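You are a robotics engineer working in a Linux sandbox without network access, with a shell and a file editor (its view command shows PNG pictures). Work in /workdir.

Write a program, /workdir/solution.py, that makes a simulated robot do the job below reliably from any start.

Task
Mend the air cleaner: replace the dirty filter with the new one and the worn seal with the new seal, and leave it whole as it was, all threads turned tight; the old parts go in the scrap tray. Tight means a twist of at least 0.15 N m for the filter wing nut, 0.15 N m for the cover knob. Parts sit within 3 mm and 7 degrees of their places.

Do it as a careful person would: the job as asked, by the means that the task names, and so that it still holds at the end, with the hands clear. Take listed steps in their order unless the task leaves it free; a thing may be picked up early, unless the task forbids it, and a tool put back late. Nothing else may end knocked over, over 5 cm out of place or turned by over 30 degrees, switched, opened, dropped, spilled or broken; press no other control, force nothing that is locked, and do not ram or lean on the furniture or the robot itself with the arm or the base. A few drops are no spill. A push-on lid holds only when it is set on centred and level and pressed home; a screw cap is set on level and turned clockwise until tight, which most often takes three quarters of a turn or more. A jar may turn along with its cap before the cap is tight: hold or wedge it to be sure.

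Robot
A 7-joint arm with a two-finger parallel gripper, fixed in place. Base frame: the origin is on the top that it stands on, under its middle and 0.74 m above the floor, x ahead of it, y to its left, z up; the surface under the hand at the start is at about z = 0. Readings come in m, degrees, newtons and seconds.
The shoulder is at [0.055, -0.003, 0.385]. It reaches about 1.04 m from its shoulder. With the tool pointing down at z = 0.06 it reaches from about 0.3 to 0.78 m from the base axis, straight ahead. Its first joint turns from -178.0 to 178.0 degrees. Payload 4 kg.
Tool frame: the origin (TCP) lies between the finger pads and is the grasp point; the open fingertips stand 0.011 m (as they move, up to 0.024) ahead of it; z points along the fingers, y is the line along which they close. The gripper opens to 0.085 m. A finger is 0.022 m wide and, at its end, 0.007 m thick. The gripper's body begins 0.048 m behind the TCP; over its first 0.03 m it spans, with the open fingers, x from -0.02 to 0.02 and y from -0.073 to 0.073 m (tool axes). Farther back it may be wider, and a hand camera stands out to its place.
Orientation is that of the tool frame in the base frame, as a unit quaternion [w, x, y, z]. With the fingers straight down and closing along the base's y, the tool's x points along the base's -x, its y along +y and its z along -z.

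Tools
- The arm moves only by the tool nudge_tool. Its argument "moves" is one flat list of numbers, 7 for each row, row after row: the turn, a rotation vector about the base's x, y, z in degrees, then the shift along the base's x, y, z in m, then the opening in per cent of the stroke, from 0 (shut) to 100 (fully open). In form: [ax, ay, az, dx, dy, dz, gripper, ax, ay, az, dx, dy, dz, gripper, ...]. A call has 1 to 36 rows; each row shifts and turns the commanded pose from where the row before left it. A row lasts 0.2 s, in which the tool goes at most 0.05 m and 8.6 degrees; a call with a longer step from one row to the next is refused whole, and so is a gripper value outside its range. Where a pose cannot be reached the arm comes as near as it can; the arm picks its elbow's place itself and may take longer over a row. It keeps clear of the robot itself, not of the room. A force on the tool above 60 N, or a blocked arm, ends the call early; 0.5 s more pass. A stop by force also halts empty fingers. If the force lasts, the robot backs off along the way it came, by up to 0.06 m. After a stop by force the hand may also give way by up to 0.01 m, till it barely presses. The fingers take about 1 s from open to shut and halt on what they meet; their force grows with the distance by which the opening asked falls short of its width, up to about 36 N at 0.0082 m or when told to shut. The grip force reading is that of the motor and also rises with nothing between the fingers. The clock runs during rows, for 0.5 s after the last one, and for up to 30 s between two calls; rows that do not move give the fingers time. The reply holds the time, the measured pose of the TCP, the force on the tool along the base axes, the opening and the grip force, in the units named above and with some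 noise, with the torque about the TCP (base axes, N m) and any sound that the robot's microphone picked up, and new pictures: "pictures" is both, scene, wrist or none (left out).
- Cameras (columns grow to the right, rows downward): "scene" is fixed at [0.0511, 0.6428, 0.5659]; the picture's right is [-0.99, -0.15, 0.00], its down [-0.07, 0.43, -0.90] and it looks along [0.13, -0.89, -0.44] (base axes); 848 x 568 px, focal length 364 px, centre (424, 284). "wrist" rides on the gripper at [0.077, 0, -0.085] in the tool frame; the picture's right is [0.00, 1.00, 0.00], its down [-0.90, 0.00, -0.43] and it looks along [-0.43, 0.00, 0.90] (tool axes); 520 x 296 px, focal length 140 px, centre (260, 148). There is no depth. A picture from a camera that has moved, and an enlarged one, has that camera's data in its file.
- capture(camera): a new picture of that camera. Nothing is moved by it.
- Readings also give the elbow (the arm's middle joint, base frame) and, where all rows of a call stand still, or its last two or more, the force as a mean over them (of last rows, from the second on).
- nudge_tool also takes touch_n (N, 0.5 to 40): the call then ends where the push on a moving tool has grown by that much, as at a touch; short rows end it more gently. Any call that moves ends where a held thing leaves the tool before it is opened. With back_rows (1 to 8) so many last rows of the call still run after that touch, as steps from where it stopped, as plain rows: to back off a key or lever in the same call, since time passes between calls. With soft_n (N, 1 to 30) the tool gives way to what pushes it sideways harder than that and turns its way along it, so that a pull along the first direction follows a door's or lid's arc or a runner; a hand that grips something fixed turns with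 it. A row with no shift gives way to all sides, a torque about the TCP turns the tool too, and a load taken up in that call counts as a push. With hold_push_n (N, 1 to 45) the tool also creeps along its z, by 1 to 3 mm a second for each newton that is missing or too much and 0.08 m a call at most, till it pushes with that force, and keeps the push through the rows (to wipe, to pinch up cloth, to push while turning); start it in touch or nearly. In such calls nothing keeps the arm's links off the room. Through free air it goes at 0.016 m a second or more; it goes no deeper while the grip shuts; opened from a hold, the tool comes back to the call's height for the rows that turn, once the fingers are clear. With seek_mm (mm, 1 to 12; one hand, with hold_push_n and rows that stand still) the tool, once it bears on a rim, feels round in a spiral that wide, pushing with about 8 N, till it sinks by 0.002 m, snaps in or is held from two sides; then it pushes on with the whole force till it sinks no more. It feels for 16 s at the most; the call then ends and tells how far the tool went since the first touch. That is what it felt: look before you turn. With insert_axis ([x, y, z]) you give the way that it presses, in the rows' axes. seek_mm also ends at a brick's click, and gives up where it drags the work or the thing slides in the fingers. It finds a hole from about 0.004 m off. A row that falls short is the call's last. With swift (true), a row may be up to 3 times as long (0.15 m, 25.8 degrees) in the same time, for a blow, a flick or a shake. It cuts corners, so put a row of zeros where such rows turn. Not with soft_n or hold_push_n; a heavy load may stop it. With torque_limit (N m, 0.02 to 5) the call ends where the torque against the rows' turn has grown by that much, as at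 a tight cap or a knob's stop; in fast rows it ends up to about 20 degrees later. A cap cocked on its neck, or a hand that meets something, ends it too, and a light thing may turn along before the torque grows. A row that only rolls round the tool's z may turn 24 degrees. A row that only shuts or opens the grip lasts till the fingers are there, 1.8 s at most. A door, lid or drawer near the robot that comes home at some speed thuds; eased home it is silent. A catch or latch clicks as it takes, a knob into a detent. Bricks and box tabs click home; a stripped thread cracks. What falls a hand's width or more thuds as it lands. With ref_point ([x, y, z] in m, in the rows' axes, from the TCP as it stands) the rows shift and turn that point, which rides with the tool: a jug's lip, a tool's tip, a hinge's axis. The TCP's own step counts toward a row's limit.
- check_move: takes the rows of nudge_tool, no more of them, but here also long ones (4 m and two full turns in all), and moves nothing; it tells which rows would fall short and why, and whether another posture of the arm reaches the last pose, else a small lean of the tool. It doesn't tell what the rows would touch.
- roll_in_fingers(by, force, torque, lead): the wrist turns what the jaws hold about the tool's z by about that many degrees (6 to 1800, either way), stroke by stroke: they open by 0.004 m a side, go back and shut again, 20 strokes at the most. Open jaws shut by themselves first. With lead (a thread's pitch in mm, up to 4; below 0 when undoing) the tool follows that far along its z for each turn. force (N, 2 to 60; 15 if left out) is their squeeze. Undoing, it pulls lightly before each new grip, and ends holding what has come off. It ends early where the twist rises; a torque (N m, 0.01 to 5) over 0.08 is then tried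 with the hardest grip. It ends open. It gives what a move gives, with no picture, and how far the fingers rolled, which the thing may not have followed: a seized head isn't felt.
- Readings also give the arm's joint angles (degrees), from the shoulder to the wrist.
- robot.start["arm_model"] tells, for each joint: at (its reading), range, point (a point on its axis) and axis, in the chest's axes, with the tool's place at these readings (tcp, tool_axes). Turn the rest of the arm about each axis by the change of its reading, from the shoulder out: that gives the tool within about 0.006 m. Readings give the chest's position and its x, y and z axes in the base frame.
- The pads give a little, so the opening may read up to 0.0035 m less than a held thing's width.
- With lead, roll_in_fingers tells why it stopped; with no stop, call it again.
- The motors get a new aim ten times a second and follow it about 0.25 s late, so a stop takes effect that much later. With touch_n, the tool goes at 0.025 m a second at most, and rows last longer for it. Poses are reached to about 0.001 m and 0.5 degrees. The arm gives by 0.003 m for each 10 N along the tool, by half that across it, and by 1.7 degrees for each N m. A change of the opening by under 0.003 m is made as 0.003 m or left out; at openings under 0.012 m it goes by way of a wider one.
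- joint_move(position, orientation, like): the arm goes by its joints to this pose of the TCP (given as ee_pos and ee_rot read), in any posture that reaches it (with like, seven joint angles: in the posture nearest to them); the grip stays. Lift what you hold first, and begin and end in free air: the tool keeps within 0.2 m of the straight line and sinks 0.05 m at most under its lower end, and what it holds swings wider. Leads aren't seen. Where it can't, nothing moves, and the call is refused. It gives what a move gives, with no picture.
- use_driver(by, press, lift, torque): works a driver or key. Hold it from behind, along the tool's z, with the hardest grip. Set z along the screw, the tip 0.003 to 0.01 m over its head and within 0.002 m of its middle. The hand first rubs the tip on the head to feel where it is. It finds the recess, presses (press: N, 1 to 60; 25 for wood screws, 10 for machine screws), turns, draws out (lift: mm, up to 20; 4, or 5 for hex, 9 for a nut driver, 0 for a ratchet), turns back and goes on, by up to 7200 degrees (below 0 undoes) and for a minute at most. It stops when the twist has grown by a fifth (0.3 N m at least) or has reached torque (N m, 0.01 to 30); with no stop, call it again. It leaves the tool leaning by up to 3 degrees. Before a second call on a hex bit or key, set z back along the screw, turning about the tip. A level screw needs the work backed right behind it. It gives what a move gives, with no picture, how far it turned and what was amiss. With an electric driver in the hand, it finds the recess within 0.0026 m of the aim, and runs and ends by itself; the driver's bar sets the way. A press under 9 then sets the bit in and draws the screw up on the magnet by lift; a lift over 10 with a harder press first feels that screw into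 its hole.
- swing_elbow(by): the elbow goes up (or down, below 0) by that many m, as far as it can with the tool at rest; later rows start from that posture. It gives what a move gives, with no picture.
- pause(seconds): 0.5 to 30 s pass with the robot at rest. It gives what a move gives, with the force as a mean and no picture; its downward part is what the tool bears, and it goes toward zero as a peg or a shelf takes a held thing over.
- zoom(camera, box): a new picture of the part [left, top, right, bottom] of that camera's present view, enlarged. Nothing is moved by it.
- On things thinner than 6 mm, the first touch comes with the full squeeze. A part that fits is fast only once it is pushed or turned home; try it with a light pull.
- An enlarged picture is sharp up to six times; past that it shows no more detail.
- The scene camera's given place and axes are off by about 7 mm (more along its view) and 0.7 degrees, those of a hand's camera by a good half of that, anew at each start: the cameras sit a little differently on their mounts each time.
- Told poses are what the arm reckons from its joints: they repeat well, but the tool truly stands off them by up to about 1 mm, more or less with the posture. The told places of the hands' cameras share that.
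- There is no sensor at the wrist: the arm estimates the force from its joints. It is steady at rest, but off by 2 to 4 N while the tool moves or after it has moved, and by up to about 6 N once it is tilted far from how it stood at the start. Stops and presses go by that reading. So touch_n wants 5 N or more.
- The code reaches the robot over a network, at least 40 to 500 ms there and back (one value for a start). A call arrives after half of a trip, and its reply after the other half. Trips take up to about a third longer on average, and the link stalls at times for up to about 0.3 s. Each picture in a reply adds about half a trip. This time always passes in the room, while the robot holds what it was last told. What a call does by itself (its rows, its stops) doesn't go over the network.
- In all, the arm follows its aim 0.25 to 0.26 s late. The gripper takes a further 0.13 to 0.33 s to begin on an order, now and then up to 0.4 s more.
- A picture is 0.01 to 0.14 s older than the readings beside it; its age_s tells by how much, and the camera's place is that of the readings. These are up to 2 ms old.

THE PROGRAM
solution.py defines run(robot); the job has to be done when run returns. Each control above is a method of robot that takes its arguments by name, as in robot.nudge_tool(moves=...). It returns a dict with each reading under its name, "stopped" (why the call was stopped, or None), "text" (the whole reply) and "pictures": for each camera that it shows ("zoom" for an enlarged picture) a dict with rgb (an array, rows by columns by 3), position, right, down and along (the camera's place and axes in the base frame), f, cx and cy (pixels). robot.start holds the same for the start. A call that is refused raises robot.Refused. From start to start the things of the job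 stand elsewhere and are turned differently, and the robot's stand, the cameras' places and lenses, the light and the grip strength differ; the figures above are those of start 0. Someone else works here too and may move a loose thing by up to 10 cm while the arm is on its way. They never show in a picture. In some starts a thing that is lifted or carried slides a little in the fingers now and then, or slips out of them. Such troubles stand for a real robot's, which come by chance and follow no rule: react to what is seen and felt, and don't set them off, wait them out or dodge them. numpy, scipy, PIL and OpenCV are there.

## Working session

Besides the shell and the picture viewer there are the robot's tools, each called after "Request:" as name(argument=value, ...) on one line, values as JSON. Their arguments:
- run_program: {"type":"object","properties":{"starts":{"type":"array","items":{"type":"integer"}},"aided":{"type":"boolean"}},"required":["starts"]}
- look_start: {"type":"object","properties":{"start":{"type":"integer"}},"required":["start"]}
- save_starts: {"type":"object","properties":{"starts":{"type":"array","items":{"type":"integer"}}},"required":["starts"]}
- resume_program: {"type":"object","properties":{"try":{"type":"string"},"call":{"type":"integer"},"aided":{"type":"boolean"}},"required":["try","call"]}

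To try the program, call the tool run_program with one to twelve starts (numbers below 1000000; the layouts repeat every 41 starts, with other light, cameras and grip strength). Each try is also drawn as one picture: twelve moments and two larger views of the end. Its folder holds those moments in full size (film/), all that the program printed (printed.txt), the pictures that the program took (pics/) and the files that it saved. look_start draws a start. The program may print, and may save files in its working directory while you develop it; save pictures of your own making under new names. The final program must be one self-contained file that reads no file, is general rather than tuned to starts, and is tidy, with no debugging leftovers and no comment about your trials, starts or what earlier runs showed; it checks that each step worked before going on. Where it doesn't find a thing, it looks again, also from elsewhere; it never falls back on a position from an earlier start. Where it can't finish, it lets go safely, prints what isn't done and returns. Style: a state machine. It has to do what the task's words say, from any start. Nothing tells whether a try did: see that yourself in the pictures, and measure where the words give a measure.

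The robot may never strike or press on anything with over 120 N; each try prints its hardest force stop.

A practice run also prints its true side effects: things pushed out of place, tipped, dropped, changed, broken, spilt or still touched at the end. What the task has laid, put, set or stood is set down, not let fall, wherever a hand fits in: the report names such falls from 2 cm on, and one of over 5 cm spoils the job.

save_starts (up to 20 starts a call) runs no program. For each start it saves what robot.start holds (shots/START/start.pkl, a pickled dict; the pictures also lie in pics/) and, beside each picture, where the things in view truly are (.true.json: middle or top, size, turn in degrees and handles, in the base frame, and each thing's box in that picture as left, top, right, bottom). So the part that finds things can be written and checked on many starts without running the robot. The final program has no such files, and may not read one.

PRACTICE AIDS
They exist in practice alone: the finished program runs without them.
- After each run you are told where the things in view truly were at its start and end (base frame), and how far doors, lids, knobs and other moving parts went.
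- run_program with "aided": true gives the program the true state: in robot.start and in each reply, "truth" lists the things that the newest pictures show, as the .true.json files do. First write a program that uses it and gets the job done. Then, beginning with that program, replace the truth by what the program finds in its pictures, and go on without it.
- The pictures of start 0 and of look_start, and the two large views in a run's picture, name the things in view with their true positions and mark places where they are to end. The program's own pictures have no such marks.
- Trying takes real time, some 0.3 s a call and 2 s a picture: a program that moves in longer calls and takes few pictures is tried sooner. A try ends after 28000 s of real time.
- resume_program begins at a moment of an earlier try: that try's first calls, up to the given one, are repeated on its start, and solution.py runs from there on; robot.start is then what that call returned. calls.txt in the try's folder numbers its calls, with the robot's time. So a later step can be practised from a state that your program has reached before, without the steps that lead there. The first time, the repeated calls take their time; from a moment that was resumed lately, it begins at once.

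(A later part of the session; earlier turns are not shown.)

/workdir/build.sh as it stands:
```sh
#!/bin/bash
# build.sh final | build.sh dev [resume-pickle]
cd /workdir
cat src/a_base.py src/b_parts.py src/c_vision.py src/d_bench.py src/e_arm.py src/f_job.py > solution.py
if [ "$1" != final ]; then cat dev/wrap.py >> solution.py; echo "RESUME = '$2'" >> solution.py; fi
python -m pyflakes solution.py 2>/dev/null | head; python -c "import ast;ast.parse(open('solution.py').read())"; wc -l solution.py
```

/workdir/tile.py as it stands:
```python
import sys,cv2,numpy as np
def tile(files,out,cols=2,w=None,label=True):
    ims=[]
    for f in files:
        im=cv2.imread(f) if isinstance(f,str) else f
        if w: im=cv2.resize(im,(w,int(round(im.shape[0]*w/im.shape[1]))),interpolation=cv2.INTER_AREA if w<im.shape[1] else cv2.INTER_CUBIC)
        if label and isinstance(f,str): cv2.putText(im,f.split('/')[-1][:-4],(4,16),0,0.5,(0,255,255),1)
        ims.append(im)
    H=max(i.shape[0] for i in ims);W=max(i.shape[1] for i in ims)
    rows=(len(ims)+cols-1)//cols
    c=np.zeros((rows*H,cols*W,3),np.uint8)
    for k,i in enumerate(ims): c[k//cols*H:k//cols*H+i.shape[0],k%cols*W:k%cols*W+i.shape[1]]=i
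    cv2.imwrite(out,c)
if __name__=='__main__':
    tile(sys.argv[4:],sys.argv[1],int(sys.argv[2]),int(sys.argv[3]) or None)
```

Request:
run_program(starts=[25,1192,1110,1220,1056,1097,1214,1151], aided=true)

```text
start 25: the program ran to its end; ended at 111 s after 66 calls; force stops 0; side effects: none; picture: runs/070_start25/film.png
truly, at the start (base frame, m): air cleaner base middle [0.163, 0.548, 0.069], turned -87.0 degrees; new seal middle [0.194, 0.193, 0.005], turned -7.0 degrees; new filter middle [0.297, 0.427, 0.024], turned -178.0 degrees; air cleaner cover middle [0.163, 0.548, 0.079], turned -87.0 degrees; cover knob middle [0.163, 0.548, 0.139], turned -87.0 degrees; scrap tray top [0.22, 0.81, 0.004], turned -90.0 degrees
truly, at the end (base frame, m): air cleaner base middle [0.163, 0.548, 0.069], turned -87.0 degrees; new seal middle [0.194, 0.193, 0.005], turned -7.0 degrees; new filter middle [0.297, 0.427, 0.024], turned -178.0 degrees; air cleaner cover middle [0.163, 0.548, 0.079], turned -87.0 degrees; cover knob middle [0.163, 0.548, 0.139], turned -87.0 degrees; scrap tray top [0.22, 0.81, 0.004], turned -90.0 degrees
s e1 f e2 s0.91 f0.93 t111
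The air cleaner is mended.

start 1192: the program ran to its end; ended at 88 s after 62 calls; force stops 0; side effects: none; picture: runs/070_start1192/film.png
truly, at the start (base frame, m): air cleaner base middle [0.133, 0.45, 0.069], turned 68.0 degrees; new seal middle [0.262, 0.546, 0.005], turned 151.0 degrees; new filter middle [0.367, 0.345, 0.024], turned -76.0 degrees; air cleaner cover middle [0.133, 0.45, 0.079], turned 68.0 degrees; cover knob middle [0.133, 0.45, 0.139], turned 68.0 degrees; scrap tray top [0.014, 0.255, 0.004], turned 45.0 degrees; air cleaner leaflet middle [0.062, 0.709, 0.133], turned 35.0 degrees; scrap tray middle [0.014, 0.255, 0.015], turned 45.0 degrees
truly, at the end (base frame, m): air cleaner base middle [0.133, 0.45, 0.069], turned 68.0 degrees; new seal middle [0.262, 0.546, 0.005], turned 151.0 degrees; new filter middle [0.367, 0.345, 0.024], turned -76.0 degrees; air cleaner cover middle [0.133, 0.45, 0.079], turned 68.0 degrees; cover knob middle [0.133, 0.45, 0.139], turned 68.0 degrees; scrap tray top [0.014, 0.255, 0.004], turned 45.0 degrees; scrap tray middle [0.014, 0.255, 0.015], turned 45.0 degrees; air cleaner leaflet middle [0.062, 0.709, 0.133], turned 35.0 degrees
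s e1 f e1 s0.94 f0.66 t88
The air cleaner is mended.

start 1110: the program ran to its end; ended at 102 s after 63 calls; force stops 0; side effects: none; picture: runs/070_start1110/film.png
truly, at the start (base frame, m): air cleaner base middle [0.133, 0.45, 0.069], turned 68.0 degrees; new seal middle [0.262, 0.546, 0.005], turned 151.0 degrees; new filter middle [0.367, 0.345, 0.024], turned -76.0 degrees; air cleaner cover middle [0.133, 0.45, 0.079], turned 68.0 degrees; cover knob middle [0.133, 0.45, 0.139], turned 68.0 degrees; scrap tray top [0.014, 0.255, 0.004], turned 45.0 degrees; air cleaner leaflet middle [0.062, 0.709, 0.133], turned 35.0 degrees; scrap tray middle [0.014, 0.255, 0.015], turned 45.0 degrees
truly, at the end (base frame, m): air cleaner base middle [0.133, 0.45, 0.069], turned 68.0 degrees; new seal middle [0.262, 0.546, 0.005], turned 151.0 degrees; new filter middle [0.367, 0.345, 0.024], turned -76.0 degrees; air cleaner cover middle [0.133, 0.45, 0.079], turned 68.0 degrees; cover knob middle [0.133, 0.45, 0.139], turned 68.0 degrees; scrap tray top [0.014, 0.255, 0.004], turned 45.0 degrees; scrap tray middle [0.014, 0.255, 0.015], turned 45.0 degrees; air cleaner leaflet middle [0.062, 0.709, 0.133], turned 35.0 degrees
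s e1 f e1 s0.92 f0.86 t102
The air cleaner is mended.

start 1220: the program ran to its end; ended at 101 s after 69 calls; force stops 0; side effects: none; picture: runs/070_start1220/film.png
truly, at the start (base frame, m): air cleaner base middle [0.109, 0.602, 0.069], turned -178.0 degrees; new seal middle [0.167, 0.252, 0.005], turned 44.0 degrees; new filter middle [0.301, 0.367, 0.024], turned -130.0 degrees; air cleaner cover middle [0.109, 0.602, 0.079], turned -178.0 degrees; cover knob middle [0.109, 0.602, 0.139], turned -178.0 degrees; scrap tray top [0.22, 0.81, 0.004], turned -90.0 degrees
truly, at the end (base frame, m): air cleaner base middle [0.109, 0.602, 0.069], turned -178.0 degrees; new seal middle [0.167, 0.252, 0.005], turned 44.0 degrees; new filter middle [0.301, 0.367, 0.024], turned -130.0 degrees; air cleaner cover middle [0.109, 0.602, 0.079], turned -178.0 degrees; cover knob middle [0.109, 0.602, 0.139], turned -178.0 degrees; scrap tray top [0.22, 0.81, 0.004], turned -90.0 degrees
s e1 f e0 s0.84 f0.64 t101
The air cleaner is mended.

start 1056: the program ran to its end; ended at 88 s after 60 calls; force stops 0; side effects: none; picture: runs/070_start1056/film.png
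truly, at the start (base frame, m): air cleaner base middle [0.109, 0.602, 0.069], turned -178.0 degrees; new seal middle [0.167, 0.252, 0.005], turned 44.0 degrees; new filter middle [0.301, 0.367, 0.024], turned -130.0 degrees; air cleaner cover middle [0.109, 0.602, 0.079], turned -178.0 degrees; cover knob middle [0.109, 0.602, 0.139], turned -178.0 degrees; scrap tray top [0.22, 0.81, 0.004], turned -90.0 degrees
truly, at the end (base frame, m): air cleaner base middle [0.109, 0.602, 0.069], turned -178.0 degrees; new seal middle [0.167, 0.252, 0.005], turned 44.0 degrees; new filter middle [0.301, 0.367, 0.024], turned -130.0 degrees; air cleaner cover middle [0.109, 0.602, 0.079], turned -178.0 degrees; cover knob middle [0.109, 0.602, 0.139], turned -178.0 degrees; scrap tray top [0.22, 0.81, 0.004], turned -90.0 degrees
s e1 f e2 s0.95 f0.85 t88
The air cleaner is mended.

start 1097: the program ran to its end; ended at 89 s after 62 calls; force stops 0; side effects: none; picture: runs/070_start1097/film.png
truly, at the start (base frame, m): air cleaner base middle [0.109, 0.602, 0.069], turned -178.0 degrees; new seal middle [0.167, 0.252, 0.005], turned 44.0 degrees; new filter middle [0.301, 0.367, 0.024], turned -130.0 degrees; air cleaner cover middle [0.109, 0.602, 0.079], turned -178.0 degrees; cover knob middle [0.109, 0.602, 0.139], turned -178.0 degrees; scrap tray top [0.22, 0.81, 0.004], turned -90.0 degrees
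truly, at the end (base frame, m): air cleaner base middle [0.109, 0.602, 0.069], turned -178.0 degrees; new seal middle [0.167, 0.252, 0.005], turned 44.0 degrees; new filter middle [0.301, 0.367, 0.024], turned -130.0 degrees; air cleaner cover middle [0.109, 0.602, 0.079], turned -178.0 degrees; cover knob middle [0.109, 0.602, 0.139], turned -178.0 degrees; scrap tray top [0.22, 0.81, 0.004], turned -90.0 degrees
s e1 f e0 s0.88 f0.81 t89
The air cleaner is mended.

start 1214: the program ran to its end; ended at 112 s after 60 calls; force stops 0; side effects: none; picture: runs/070_start1214/film.png
truly, at the start (base frame, m): air cleaner base middle [0.163, 0.548, 0.069], turned -87.0 degrees; new seal middle [0.194, 0.193, 0.005], turned -7.0 degrees; new filter middle [0.297, 0.427, 0.024], turned -178.0 degrees; air cleaner cover middle [0.163, 0.548, 0.079], turned -87.0 degrees; cover knob middle [0.163, 0.548, 0.139], turned -87.0 degrees; scrap tray top [0.22, 0.81, 0.004], turned -90.0 degrees
truly, at the end (base frame, m): air cleaner base middle [0.163, 0.548, 0.069], turned -87.0 degrees; new seal middle [0.194, 0.193, 0.005], turned -7.0 degrees; new filter middle [0.297, 0.427, 0.024], turned -178.0 degrees; air cleaner cover middle [0.163, 0.548, 0.079], turned -87.0 degrees; cover knob middle [0.163, 0.548, 0.139], turned -87.0 degrees; scrap tray top [0.22, 0.81, 0.004], turned -90.0 degrees
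s e0 f e0 s0.82 f0.75 t112
The air cleaner is mended.

start 1151: the program ran to its end; ended at 97 s after 57 calls; force stops 0; side effects: none; picture: runs/070_start1151/film.png
truly, at the start (base frame, m): air cleaner base middle [0.133, 0.45, 0.069], turned 68.0 degrees; new seal middle [0.262, 0.546, 0.005], turned 151.0 degrees; new filter middle [0.367, 0.345, 0.024], turned -76.0 degrees; air cleaner cover middle [0.133, 0.45, 0.079], turned 68.0 degrees; cover knob middle [0.133, 0.45, 0.139], turned 68.0 degrees; scrap tray top [0.014, 0.255, 0.004], turned 45.0 degrees; scrap tray middle [0.014, 0.255, 0.015], turned 45.0 degrees; air cleaner leaflet middle [0.062, 0.709, 0.133], turned 35.0 degrees
truly, at the end (base frame, m): air cleaner base middle [0.133, 0.45, 0.069], turned 68.0 degrees; new seal middle [0.262, 0.546, 0.005], turned 151.0 degrees; new filter middle [0.367, 0.345, 0.024], turned -76.0 degrees; air cleaner cover middle [0.133, 0.45, 0.079], turned 68.0 degrees; cover knob middle [0.133, 0.45, 0.139], turned 68.0 degrees; scrap tray top [0.014, 0.255, 0.004], turned 45.0 degrees; scrap tray middle [0.014, 0.255, 0.015], turned 45.0 degrees; air cleaner leaflet middle [0.062, 0.709, 0.133], turned 35.0 degrees
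s e2 f e2 s0.95 f0.81 t97
The air cleaner is mended.
```

```bash
cd /workdir; for r in runs/070_*; do echo $r blocked $(grep -c "robot's body" $r/log.txt); grep -A2 "robot's body" $r/log.txt | cut -c1-135 | head -12; done 2>&1 | head -70
```

```text
runs/070_start1056 blocked 1
  62.7 #44   . nudge 5  [40.4 450.1 419.8] yaw 92.3 lean 0.2 F [-0.7, 1.0, -0.4] T 0.08 w 85.2 ff 0 j3567 -13 4 80 -4 stopped in row 2:
  65.3 #45   . swing 0 {'by': -0.04} [40.7 450.0 419.9] yaw 92.3 lean 0.2 F [0.1, 0.9, 0.3] T -0.01 w 85.2 ff 0 j3567 -66 30 87 -26  
  66.9 #46   . nudge 5  [-17.8 442.8 366.6] yaw 99.8 lean -0.3 F [0.4, 0.0, -1.5] T 0.01 w 85.2 ff 0 j3567 -66 33 80 -30  
runs/070_start1097 blocked 0
runs/070_start1110 blocked 2
   4.6 #3   . nudge 16  [60.4 429.5 419.2] yaw 155.9 lean -0.0 F [0.6, 1.1, 0.6] T 0.16 w 85.3 ff 0 j3567 -16 5 79 61 stopped in row 6:
   7.3 #4   . swing 0 {'by': -0.04} [60.5 429.6 419.4] yaw 155.9 lean -0.0 F [-1.4, 1.1, -0.3] T 0.14 w 85.3 ff 0 j3567 -68 28 85 39  
  10.6 #5   . nudge 13  [60.3 400.0 420.6] yaw 89.8 lean 12.2 F [0.4, 1.2, 1.9] T 0.24 w 85.3 ff 0 j3567 -56 10 63 -10  
--
  76.6 #49   . nudge 5  [41.1 449.4 418.7] yaw 92.4 lean 0.2 F [1.1, 1.4, 0.4] T 0.24 w 85.3 ff 0 j3567 -15 5 80 -4 stopped in row 2: t
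  79.2 #50   . swing 0 {'by': -0.04} [41.5 449.4 418.5] yaw 92.4 lean 0.0 F [-0.6, 1.2, 2.0] T 0.21 w 85.3 ff 0 j3567 -64 28 86 -25  
  80.9 #51   . nudge 5  [-18.3 443.4 367.2] yaw 99.8 lean -0.4 F [0.7, 0.7, 1.8] T 0.17 w 85.3 ff 0 j3567 -64 32 79 -28  
runs/070_start1151 blocked 0
runs/070_start1192 blocked 1
   3.4 #3   . nudge 16  [59.9 447.6 419.5] yaw 177.1 lean -0.1 F [0.1, -0.4, -0.4] T 0.01 w 85.2 ff 0 j3567 -5 1 80 85 stopped in row 3
   6.2 #4   . swing 0 {'by': -0.04} [59.8 447.7 419.5] yaw 177.1 lean -0.0 F [0.9, -1.0, -1.2] T -0.01 w 85.2 ff 0 j3567 -66 29 87 61  
  10.1 #5   . nudge 16  [60.5 399.9 420.6] yaw 89.8 lean 12.1 F [0.4, -0.2, 0.4] T 0.07 w 85.2 ff 0 j3567 -49 8 63 -7  
runs/070_start1214 blocked 0
runs/070_start1220 blocked 2
   2.1 #2   . nudge 7  [-41.4 458.1 266.1] yaw -179.9 lean -0.0 F [-2.6, -0.7, 0.5] T 0.06 w 85.3 ff 0 j3567 -10 6 56 72 stopped in row
   4.3 #3   . swing 0 {'by': -0.04} [-41.1 458.2 266.1] yaw 180.0 lean 0.0 F [-1.8, -0.1, 1.2] T -0.06 w 85.3 ff 0 j3567 -50 33 63 48  
   6.3 #4   . nudge 7  [60.3 449.7 420.4] yaw 180.0 lean 0.1 F [-2.8, -1.2, -0.2] T 0.23 w 85.3 ff 0 j3567 -58 25 85 68  
--
  71.4 #50   . nudge 9  [80.3 449.5 420.1] yaw 87.3 lean 2.4 F [-2.0, -0.7, 0.1] T 0.14 w 85.3 ff 0 j3567 -4 1 77 -1 stopped in row 9: 
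  74.3 #51   . swing 0 {'by': -0.04} [81.4 449.3 420.3] yaw 87.1 lean 2.4 F [-0.7, 1.3, 0.4] T 0.13 w 85.3 ff 0 j3567 -65 28 83 -25  
  75.5 #52   . nudge 3  [44.8 450.3 419.7] yaw 91.8 lean 0.3 F [-1.3, 0.2, 1.0] T 0.14 w 85.3 ff 0 j3567 -65 29 86 -25  
runs/070_start25 blocked 3
   1.8 #2   . nudge 8  [-107.4 447.2 297.8] yaw -179.9 lean 0.1 F [-0.1, 0.0, 0.0] T 0.0 w 85.3 ff 0 j3567 -20 11 62 60 stopped in row 
   4.0 #3   . swing 0 {'by': -0.04} [-107.5 447.2 297.5] yaw -179.9 lean 0.1 F [-0.7, -1.6, 0.1] T -0.08 w 85.3 ff 0 j3567 -54 33 69 41
   6.4 #4   . nudge 8  [60.2 449.6 420.6] yaw -179.9 lean 0.2 F [-2.2, 0.5, -2.4] T 0.02 w 85.3 ff 0 j3567 -62 27 85 66  
--
  71.9 #44   . nudge 9  [121.9 445.7 420.2] yaw 82.1 lean 5.9 F [-1.4, -0.3, -0.9] T -0.1 w 85.3 ff 0 j3567 -3 1 72 -1 stopped in row 8
  75.2 #45   . swing 0 {'by': -0.04} [122.8 445.2 420.0] yaw 82.0 lean 6.0 F [-2.1, -0.2, -1.2] T -0.05 w 85.3 ff 0 j3567 -71 31 79 -27
  76.7 #46   . nudge 4  [45.1 449.3 420.0] yaw 91.7 lean 0.0 F [-0.3, -0.4, -1.0] T -0.08 w 85.3 ff 0 j3567 -69 32 88 -28  
--
  95.1 #57   . nudge 5  [7.6 416.4 419.9] yaw 97.3 lean 0.0 F [-0.7, 1.8, -0.8] T -0.05 w 85.3 ff 0 j3567 -35 11 79 -10 stopped in row 
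  97.3 #58   . swing 0 {'by': -0.04} [8.5 416.1 419.8] yaw 97.2 lean 0.0 F [-0.9, 1.8, -0.2] T -0.02 w 85.3 ff 0 j3567 -72 29 86 -28  
  99.0 #59   . nudge 4  [-56.0 434.6 419.9] yaw 104.7 lean -0.2 F [0.3, 1.0, -0.3] T 0.02 w 85.3 ff 0 j3567 -70 32 88 -28  
```

```bash
cd /workdir && cp -r src dev/src_v9 && ./build.sh final && awk 'length>120' solution.py; diff dev/final_v8.py solution.py | grep -c '^[<>]'; cp solution.py dev/final_v9.py; md5sum solution.py
```

```text
2077 solution.py
64
77fa41bbbb5b979ebcb70a40b4b512f9  solution.py
```

Request:
run_program(starts=[324,325,326,327,328,329,330,331,332,333,335,336])

```text
start 324: the program ran to its end; ended at 1257 s after 608 calls; force stops 0; side effects: none; picture: runs/071_start324/film.png
truly, at the start (base frame, m): air cleaner base middle [0.402, -0.27, 0.069], turned 3.0 degrees; new seal middle [0.666, -0.476, 0.005], turned -13.0 degrees; new filter middle [0.707, -0.354, 0.024], turned -78.0 degrees; air cleaner cover middle [0.402, -0.27, 0.079], turned 3.0 degrees; cover knob middle [0.402, -0.27, 0.139], turned 3.0 degrees; scrap tray top [0.29, -0.05, 0.004], turned -45.0 degrees; air cleaner leaflet middle [0.707, -0.034, 0.133], turned -55.0 degrees; scrap tray middle [0.29, -0.05, 0.015], turned -45.0 degrees
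truly, at the end (base frame, m): air cleaner base middle [0.403, -0.271, 0.069], turned 3.0 degrees; air cleaner cover middle [0.404, -0.272, 0.079], turned 1.0 degrees; cover knob middle [0.403, -0.271, 0.139], turned 141.0 degrees; dirty filter middle [0.324, -0.084, 0.028], turned 9.0 degrees; worn seal middle [0.254, -0.013, 0.009], turned -157.0 degrees; scrap tray top [0.29, -0.049, 0.004], turned -45.0 degrees; scrap tray middle [0.29, -0.049, 0.015], turned -45.0 degrees
The air cleaner is mended.

start 325: the program ran to its end; ended at 1207 s after 625 calls; force stops 0; side effects: none; picture: runs/071_start325/film.png
truly, at the start (base frame, m): air cleaner base middle [0.543, -0.399, 0.069], turned -53.0 degrees; new seal middle [0.776, -0.289, 0.005], turned -73.0 degrees; new filter middle [0.612, -0.29, 0.024], turned -139.0 degrees; air cleaner cover middle [0.543, -0.399, 0.079], turned -53.0 degrees; cover knob middle [0.543, -0.399, 0.139], turned -53.0 degrees; scrap tray top [0.325, -0.085, 0.004], turned -45.0 degrees; air cleaner leaflet middle [0.612, 0.023, 0.133], turned -51.0 degrees; scrap tray middle [0.325, -0.085, 0.015], turned -45.0 degrees
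truly, at the end (base frame, m): air cleaner base middle [0.543, -0.4, 0.069], turned -53.0 degrees; air cleaner cover middle [0.544, -0.401, 0.079], turned -53.0 degrees; cover knob middle [0.543, -0.4, 0.139], turned 98.0 degrees; dirty filter middle [0.369, -0.102, 0.028], turned -47.0 degrees; worn seal middle [0.288, -0.084, 0.009], turned 41.0 degrees; scrap tray top [0.325, -0.085, 0.004], turned -45.0 degrees; scrap tray middle [0.325, -0.085, 0.015], turned -45.0 degrees
The air cleaner is mended.

start 326: the program ran to its end; ended at 1210 s after 620 calls; force stops 0; side effects: none; picture: runs/071_start326/film.png
truly, at the start (base frame, m): air cleaner base middle [0.513, -0.196, 0.069], turned -85.0 degrees; new seal middle [0.646, -0.291, 0.005], turned 168.0 degrees; new filter middle [0.42, -0.423, 0.024], turned -81.0 degrees; air cleaner cover middle [0.513, -0.196, 0.079], turned -85.0 degrees; cover knob middle [0.513, -0.196, 0.139], turned -85.0 degrees; scrap tray top [0.325, -0.014, 0.004], turned -45.0 degrees; scrap tray middle [0.325, -0.014, 0.015], turned -45.0 degrees
truly, at the end (base frame, m): air cleaner base middle [0.513, -0.196, 0.069], turned -86.0 degrees; air cleaner cover middle [0.514, -0.196, 0.079], turned -87.0 degrees; cover knob middle [0.513, -0.196, 0.139], turned 69.0 degrees; dirty filter middle [0.373, -0.03, 0.028], turned -53.0 degrees; worn seal middle [0.305, 0.006, 0.009], turned -105.0 degrees; scrap tray top [0.325, -0.014, 0.004], turned -45.0 degrees; scrap tray middle [0.325, -0.014, 0.015], turned -45.0 degrees; air cleaner leaflet middle [0.722, -0.012, 0.133], turned -31.0 degrees
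The air cleaner is mended.

start 327: the program ran to its end; ended at 1115 s after 585 calls; force stops 0; side effects: none; picture: runs/071_start327/film.png
truly, at the start (base frame, m): air cleaner base middle [0.496, -0.276, 0.069], turned 19.0 degrees; new seal middle [0.619, -0.502, 0.005], turned -87.0 degrees; new filter middle [0.649, -0.386, 0.024], turned 169.0 degrees; air cleaner cover middle [0.496, -0.276, 0.079], turned 19.0 degrees; cover knob middle [0.496, -0.276, 0.139], turned 19.0 degrees; scrap tray top [0.361, -0.05, 0.004], turned -45.0 degrees
truly, at the end (base frame, m): air cleaner base middle [0.496, -0.276, 0.069], turned 19.0 degrees; air cleaner cover middle [0.495, -0.275, 0.079], turned 16.0 degrees; cover knob middle [0.496, -0.276, 0.139], turned 135.0 degrees; dirty filter middle [0.406, -0.066, 0.028], turned 40.0 degrees; worn seal middle [0.324, -0.012, 0.009], turned 3.0 degrees; scrap tray top [0.361, -0.049, 0.004], turned -45.0 degrees; scrap tray middle [0.361, -0.049, 0.015], turned -45.0 degrees
The air cleaner is mended.

start 328: the program ran to its end; ended at 3208 s after 2111 calls; force stops 0; side effects: none; picture: runs/071_start328/film.png
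truly, at the start (base frame, m): air cleaner base middle [0.548, -0.338, 0.069], turned -85.0 degrees; new seal middle [0.861, -0.509, 0.005], turned -123.0 degrees; new filter middle [0.816, -0.404, 0.024], turned -158.0 degrees; air cleaner cover middle [0.548, -0.338, 0.079], turned -85.0 degrees; cover knob middle [0.548, -0.338, 0.139], turned -85.0 degrees; scrap tray top [0.396, -0.085, 0.004], turned -45.0 degrees; air cleaner leaflet middle [0.776, -0.094, 0.133], turned -52.0 degrees; scrap tray middle [0.396, -0.085, 0.015], turned -45.0 degrees
truly, at the end (base frame, m): air cleaner base middle [0.548, -0.338, 0.069], turned -85.0 degrees; new seal middle [0.861, -0.509, 0.005], turned -123.0 degrees; new filter middle [0.816, -0.404, 0.024], turned -158.0 degrees; air cleaner cover middle [0.548, -0.338, 0.079], turned -85.0 degrees; cover knob middle [0.548, -0.338, 0.139], turned -85.0 degrees; scrap tray top [0.396, -0.085, 0.004], turned -45.0 degrees; scrap tray middle [0.396, -0.085, 0.015], turned -45.0 degrees; air cleaner leaflet middle [0.776, -0.094, 0.133], turned -52.0 degrees
Not done: the knob is not set aside.
Not done: the cover is not set aside.
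Not done: the wing nut is not set aside.
Not done: the dirty filter is not put in the scrap tray.
Not done: the worn seal is not put in the scrap tray.
Not done: the new seal is not fitted.
Not done: the new filter is not fitted.
Not done: the wing nut is not fitted.
Not done: the cover is not fitted.
Not done: the knob is not fitted.
Stopped by: the new parts and the tray are not all to be found

start 329: the program ran to its end; ended at 1274 s after 626 calls; force stops 0; side effects: none; picture: runs/071_start329/film.png
truly, at the start (base frame, m): air cleaner base middle [0.221, -0.435, 0.069], turned -58.0 degrees; new seal middle [0.339, -0.714, 0.005], turned -31.0 degrees; new filter middle [0.207, -0.607, 0.024], turned -58.0 degrees; air cleaner cover middle [0.221, -0.435, 0.079], turned -58.0 degrees; cover knob middle [0.221, -0.435, 0.139], turned -58.0 degrees; scrap tray top [0.22, -0.19, 0.004], turned -90.0 degrees; air cleaner leaflet middle [0.5, -0.519, 0.133], turned -94.0 degrees; scrap tray middle [0.22, -0.19, 0.015], turned -90.0 degrees
truly, at the end (base frame, m): air cleaner base middle [0.22, -0.435, 0.069], turned -58.0 degrees; air cleaner cover middle [0.22, -0.436, 0.079], turned -57.0 degrees; cover knob middle [0.22, -0.435, 0.139], turned 64.0 degrees; dirty filter middle [0.239, -0.233, 0.028], turned -40.0 degrees; worn seal middle [0.22, -0.161, 0.009], turned -78.0 degrees; scrap tray middle [0.22, -0.19, 0.015], turned -90.0 degrees; air cleaner leaflet middle [0.5, -0.519, 0.133], turned -94.0 degrees
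The air cleaner is mended.

start 330: the program ran to its end; ended at 1120 s after 587 calls; force stops 0; side effects: none; picture: runs/071_start330/film.png
truly, at the start (base frame, m): air cleaner base middle [0.502, -0.225, 0.069], turned -67.0 degrees; new seal middle [0.677, -0.317, 0.005], turned -108.0 degrees; new filter middle [0.561, -0.43, 0.024], turned -93.0 degrees; air cleaner cover middle [0.502, -0.225, 0.079], turned -67.0 degrees; cover knob middle [0.502, -0.225, 0.139], turned -67.0 degrees; scrap tray top [0.361, -0.049, 0.004], turned -45.0 degrees; air cleaner leaflet middle [0.773, -0.054, 0.133], turned -33.0 degrees; scrap tray middle [0.361, -0.049, 0.015], turned -45.0 degrees
truly, at the end (base frame, m): air cleaner base middle [0.502, -0.226, 0.069], turned -68.0 degrees; air cleaner cover middle [0.504, -0.226, 0.079], turned -69.0 degrees; cover knob middle [0.502, -0.226, 0.139], turned 63.0 degrees; dirty filter middle [0.405, -0.066, 0.028], turned -52.0 degrees; worn seal middle [0.323, -0.012, 0.009], turned -89.0 degrees; scrap tray top [0.361, -0.049, 0.004], turned -45.0 degrees; scrap tray middle [0.361, -0.049, 0.015], turned -45.0 degrees; air cleaner leaflet middle [0.773, -0.054, 0.133], turned -33.0 degrees
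The air cleaner is mended.

start 331: the program ran to its end; ended at 1215 s after 559 calls; force stops 0; side effects: none; picture: runs/071_start331/film.png
truly, at the start (base frame, m): air cleaner base middle [0.133, 0.45, 0.069], turned 68.0 degrees; new seal middle [0.262, 0.546, 0.005], turned 151.0 degrees; new filter middle [0.367, 0.345, 0.024], turned -76.0 degrees; air cleaner cover middle [0.133, 0.45, 0.079], turned 68.0 degrees; cover knob middle [0.133, 0.45, 0.139], turned 68.0 degrees; scrap tray top [0.014, 0.255, 0.004], turned 45.0 degrees
truly, at the end (base frame, m): air cleaner base middle [0.133, 0.449, 0.069], turned 68.0 degrees; air cleaner cover middle [0.133, 0.45, 0.079], turned 69.0 degrees; cover knob middle [0.133, 0.449, 0.139], turned -135.0 degrees; dirty filter middle [0.034, 0.302, 0.028], turned 67.0 degrees; worn seal middle [-0.001, 0.238, 0.009], turned 107.0 degrees; scrap tray middle [0.014, 0.255, 0.015], turned 45.0 degrees; air cleaner leaflet middle [0.062, 0.709, 0.133], turned 35.0 degrees
The air cleaner is mended.

start 332: the program ran to its end; ended at 1094 s after 566 calls; force stops 0; side effects: none; picture: runs/071_start332/film.png
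truly, at the start (base frame, m): air cleaner base middle [0.444, -0.382, 0.069], turned -59.0 degrees; new seal middle [0.772, -0.266, 0.005], turned -94.0 degrees; new filter middle [0.681, -0.307, 0.024], turned -34.0 degrees; air cleaner cover middle [0.444, -0.382, 0.079], turned -59.0 degrees; cover knob middle [0.444, -0.382, 0.139], turned -59.0 degrees; scrap tray top [0.396, -0.085, 0.004], turned -45.0 degrees; scrap tray middle [0.396, -0.085, 0.015], turned -45.0 degrees; air cleaner leaflet middle [0.825, -0.015, 0.133], turned -47.0 degrees
truly, at the end (base frame, m): air cleaner base middle [0.444, -0.382, 0.069], turned -59.0 degrees; air cleaner cover middle [0.444, -0.381, 0.079], turned -60.0 degrees; cover knob middle [0.444, -0.382, 0.139], turned 97.0 degrees; dirty filter middle [0.429, -0.116, 0.028], turned -47.0 degrees; worn seal middle [0.378, -0.066, 0.009], turned -101.0 degrees; scrap tray top [0.396, -0.085, 0.004], turned -45.0 degrees; scrap tray middle [0.396, -0.085, 0.015], turned -45.0 degrees
The air cleaner is mended.

start 333: the program ran to its end; ended at 1275 s after 566 calls; force stops 0; side effects: none; picture: runs/071_start333/film.png
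truly, at the start (base frame, m): air cleaner base middle [0.544, -0.29, 0.069], turned -39.0 degrees; new seal middle [0.444, -0.429, 0.005], turned -160.0 degrees; new filter middle [0.585, -0.565, 0.024], turned 162.0 degrees; air cleaner cover middle [0.544, -0.29, 0.079], turned -39.0 degrees; cover knob middle [0.544, -0.29, 0.139], turned -39.0 degrees; scrap tray top [0.361, -0.12, 0.004], turned -45.0 degrees; air cleaner leaflet middle [0.718, -0.111, 0.133], turned -65.0 degrees; scrap tray middle [0.361, -0.12, 0.015], turned -45.0 degrees
truly, at the end (base frame, m): air cleaner base middle [0.543, -0.289, 0.069], turned -39.0 degrees; air cleaner cover middle [0.544, -0.288, 0.079], turned -33.0 degrees; cover knob middle [0.543, -0.289, 0.139], turned 110.0 degrees; dirty filter middle [0.377, -0.166, 0.028], turned -21.0 degrees; worn seal middle [0.342, -0.103, 0.009], turned -108.0 degrees; scrap tray top [0.361, -0.12, 0.004], turned -45.0 degrees; air cleaner leaflet middle [0.718, -0.111, 0.133], turned -65.0 degrees; scrap tray middle [0.361, -0.12, 0.015], turned -45.0 degrees
The air cleaner is mended.

start 335: the program ran to its end; ended at 1121 s after 605 calls; force stops 0; side effects: none; picture: runs/071_start335/film.png
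truly, at the start (base frame, m): air cleaner base middle [0.382, -0.326, 0.069], turned 30.0 degrees; new seal middle [0.744, -0.432, 0.005], turned -164.0 degrees; new filter middle [0.664, -0.375, 0.024], turned -146.0 degrees; air cleaner cover middle [0.382, -0.326, 0.079], turned 30.0 degrees; cover knob middle [0.382, -0.326, 0.139], turned 30.0 degrees; scrap tray top [0.396, -0.085, 0.004], turned -45.0 degrees
truly, at the end (base frame, m): air cleaner base middle [0.383, -0.327, 0.069], turned 30.0 degrees; air cleaner cover middle [0.382, -0.327, 0.079], turned 30.0 degrees; cover knob middle [0.383, -0.327, 0.139], turned -180.0 degrees; dirty filter middle [0.428, -0.116, 0.028], turned 43.0 degrees; worn seal middle [0.378, -0.066, 0.009], turned 34.0 degrees; scrap tray top [0.396, -0.085, 0.004], turned -45.0 degrees; scrap tray middle [0.396, -0.085, 0.015], turned -45.0 degrees
The air cleaner is mended.

start 336: the program ran to its end; ended at 1197 s after 612 calls; force stops 0; side effects: none; picture: runs/071_start336/film.png
truly, at the start (base frame, m): air cleaner base middle [0.238, 0.59, 0.069], turned -81.0 degrees; new seal middle [0.287, 0.262, 0.005], turned -171.0 degrees; new filter middle [0.101, 0.433, 0.024], turned -140.0 degrees; air cleaner cover middle [0.238, 0.59, 0.079], turned -81.0 degrees; cover knob middle [0.238, 0.59, 0.139], turned -81.0 degrees; scrap tray top [0.516, 0.629, 0.004], turned -135.0 degrees; air cleaner leaflet middle [0.484, 0.207, 0.133], turned -134.0 degrees
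truly, at the end (base frame, m): air cleaner base middle [0.237, 0.589, 0.069], turned -81.0 degrees; air cleaner cover middle [0.236, 0.59, 0.079], turned -80.0 degrees; cover knob middle [0.237, 0.589, 0.139], turned 72.0 degrees; dirty filter middle [0.469, 0.61, 0.028], turned -97.0 degrees; worn seal middle [0.538, 0.647, 0.009], turned -145.0 degrees; scrap tray top [0.516, 0.629, 0.004], turned -135.0 degrees; scrap tray middle [0.516, 0.629, 0.015], turned -135.0 degrees
The air cleaner is mended.
```

```bash
cd /workdir && P=runs/071_start328/pics; ls $P/*.png | xargs -n1 basename | sort -n | head -42 | tr '\n' ' '; python tile.py view/a.jpg 4 420 $(ls $P/0[4-9]?_*.png | grep -v scene | head -12)
```

```text
000_scene.png 000_wrist.png 006_wrist.png 007_scene.png 009_wrist.png 014_wrist.png 016_wrist.png 019_wrist.png 024_zoom.png 027_zoom.png 031_zoom.png 037_zoom.png 040_zoom.png 045_wrist.png 046_zoom.png 049_wrist.png 052_wrist.png 055_wrist.png 058_wrist.png 062_wrist.png 067_wrist.png 072_wrist.png 073_scene.png 076_wrist.png 077_zoom.png 080_wrist.png 081_zoom.png 084_wrist.png 085_zoom.png 091_wrist.png 096_wrist.png 099_wrist.png 103_wrist.png 107_wrist.png 111_wrist.png 115_wrist.png 116_scene.png 118_wrist.png 122_wrist.png 125_wrist.png 129_wrist.png 134_zoom.png 
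```

View /workdir/view/a.jpg

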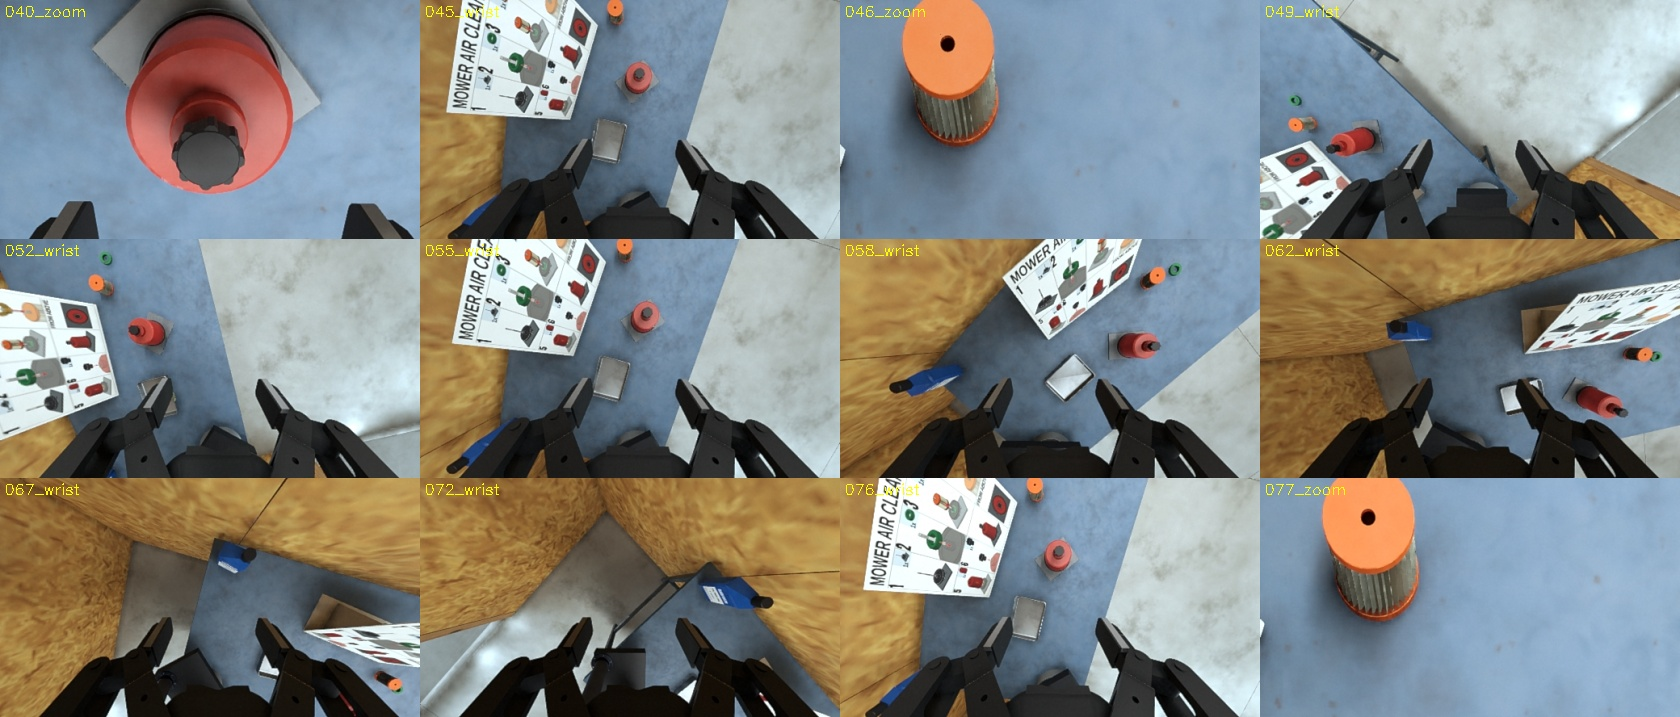

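```bash
cd /workdir; grep -n "single_out" -n src/*.py; grep -n "def overview" -A28 src/f_job.py; grep -n "def single_out" -A45 src/f_job.py
```

```text
src/f_job.py:243:    def single_out(self, part, views, scene):
src/f_job.py:265:        if not all(self.single_out(part, views, scene) for part in (NEW_SEAL, NEW_FILTER)):
208:    def overview(self, angle, radius, lean):
209-        angle = np.clip(angle, -92, 92)
210-        self.travel(Pose(polar(angle, radius, SURVEY_HEIGHT), tool_axes(angle, lean)))
211-        return self.arm.look()
212-
213-    def look_round(self, point):
214-        """Views of a point's wider surroundings from four sides, and from the scene camera."""
215-        angle, far = bearing(point), np.clip(apart(point, SHOULDER) + 0.05, 0.52, 0.62)
216-        return [self.overview(*where) for where in ((angle, 0.36, 10), (angle - 30, 0.42, 15),
217-                                                    (angle, far, 28), (angle + 30, 0.42, 15))]
218-
219-    def sweep(self):
220-        """Views of the whole bench."""
221-        side = 1 if bearing(self.arm.pose.p) > 0 else -1
222-        return [self.overview(side * angle, 0.45, 18) for angle in range(90, -91, -30)]
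223-
224-    def calibrate(self, spot):
225-        """Look at the cover from four sides to learn how the wrist camera sits and how it shows colours."""
226-        views, heading = [], bearing(spot)
227-        self.peek(spot, OVERHEAD)
228-        view = self.arm.close_up(at_height(spot, 0.09), 0.12)
229-        cover = measure_standing(view, COVER, spot, 0.05)[0]
230-        if not looks_right(view, COVER, cover):
231-            raise Setback("the air cleaner is not where it seemed to be")
232-        for turn, back, height in ((0, 0, OVERHEAD), (0, 0.11, 0.22), (-90, 0, 0.20), (90, 0, 0.20)):
233-            axes = tool_axes(heading + turn)
234-            self.travel(Pose(at_height(cover.p, height) - back * axes[:, 0], axes))
235-            views.append(self.arm.close_up(at_height(cover.p, 0.09), 0.075))
236-        self.rise(OVERHEAD)
243:    def single_out(self, part, views, scene):
244-        """Look closely, from high up, at the likely places of a new part.  True if it stands at one of them."""
245-        grid, score = self.bench.likelihood(part, views + [scene])
246-        for _ in range(3):
247-            place, best = grid.best(score)
248-            if best < 0.25:
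249-                break
250-            views.append(self.overview(bearing(place), 0.45, 18))
251-            pose, sure = self.measure_loose(part, place)
252-            if sure > SURE:
253-                self.bench.loose[part] = pose
254-                return True
255-            score[grid.distance(place) < 2 * part.radius] = -1
256-        return False
257-
258-    def chart(self, views, scene):
259-        """Find the new parts and the tray in these views and map the rest.  True if all were found."""
260-        bench = self.bench
261-        bench.loose, bench.tray = {}, None
262-        for view in views:
263-            view.reseat(self.arm.seat)
264-        bench.chart_bare(views)
265-        if not all(self.single_out(part, views, scene) for part in (NEW_SEAL, NEW_FILTER)):
266-            return False
267-        bench.chart_bare(views)
268-        tray, score = tray_match([view.without(bench.solids()) for view in views], Grid((0.25, 0), (0.9, 1.05), 0.008))
269-        if score < 0.55:
270-            return False
271-        bench.tray = tray
272-        bench.chart_room(views)
273-        return True
274-
275-    def look_down_on(self, point):
276-        self.peek(point, 0.32)
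277-        return [self.arm.close_up(point, 0.25)]
278-
279-    def search(self, part, near, perches=()):
280-        """Yield ever less likely places of a part that is not where it was: on the bench, or on other things."""
281-        rejected = []
282-        for around, look in ((near, lambda: self.look_down_on(near)), (None, lambda: self.look_round(near)),
283-                             (None, self.sweep)):
284-            grid, score = self.bench.likelihood(part, look(), around)
285-            for _ in range(3):
286-                for place in rejected:
287-                    score[grid.distance(place) < min(part.radius + 0.015, 0.04)] = -1
288-                place, best = grid.best(score)
```

```bash
cd /workdir; cat dev/only_survey.py; cat dev/ed.py; cat build.sh
```

```text
def _stop(self):
    b = self.bench; T = _S["truth"]
    print(*["%s e%.0f" % (p.name[4], apart(q.p, T[p.name]["centre"]) * 1e3) for p, q in b.loose.items()], *_SURES, "t%.0f" % _S["t"])
    self.steps.clear(); return State.DONE
Job.choose = _stop
_SURES = []
_hook(Job, "measure_loose", lambda s, r, part, place: _SURES.append("%s%.2f" % (part.name[4], r[1])))
def run(robot):
    job = _S["job"] = Job(_Spy(robot)); job.run()
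def _stop2(self):
    if self.patience == PATIENCE and "MAST" in globals():
        for ang, r, z in ((92, .45, .42), (100, .45, .3), (100, .55, .42), (92, .4, .42), (105, .45, .42), (92, .5, .42), (110, .36, .3)):
            try: self.travel(Pose(polar(ang, r, z), tool_axes(ang)))
            except Exception as e: print("NO", ang, r, z, str(e)[:60])
    return _stop(self)
Job.choose = _stop2
def sub(path, old, new, count=1):
    s = open(path).read()
    assert s.count(old) >= 1, (path, old)
    assert count != 1 or s.count(old) == 1, (path, old, s.count(old))
    open(path, "w").write(s.replace(old, new))
A, P, V, B, R, J = ("/workdir/src/%s.py" % n for n in ("a_base", "b_parts", "c_vision", "d_bench", "e_arm", "f_job"))
#!/bin/bash
# build.sh final | build.sh dev [resume-pickle]
cd /workdir
cat src/a_base.py src/b_parts.py src/c_vision.py src/d_bench.py src/e_arm.py src/f_job.py > solution.py
if [ "$1" != final ]; then cat dev/wrap.py >> solution.py; echo "RESUME = '$2'" >> solution.py; fi
python -m pyflakes solution.py 2>/dev/null | head; python -c "import ast;ast.parse(open('solution.py').read())"; wc -l solution.py
```

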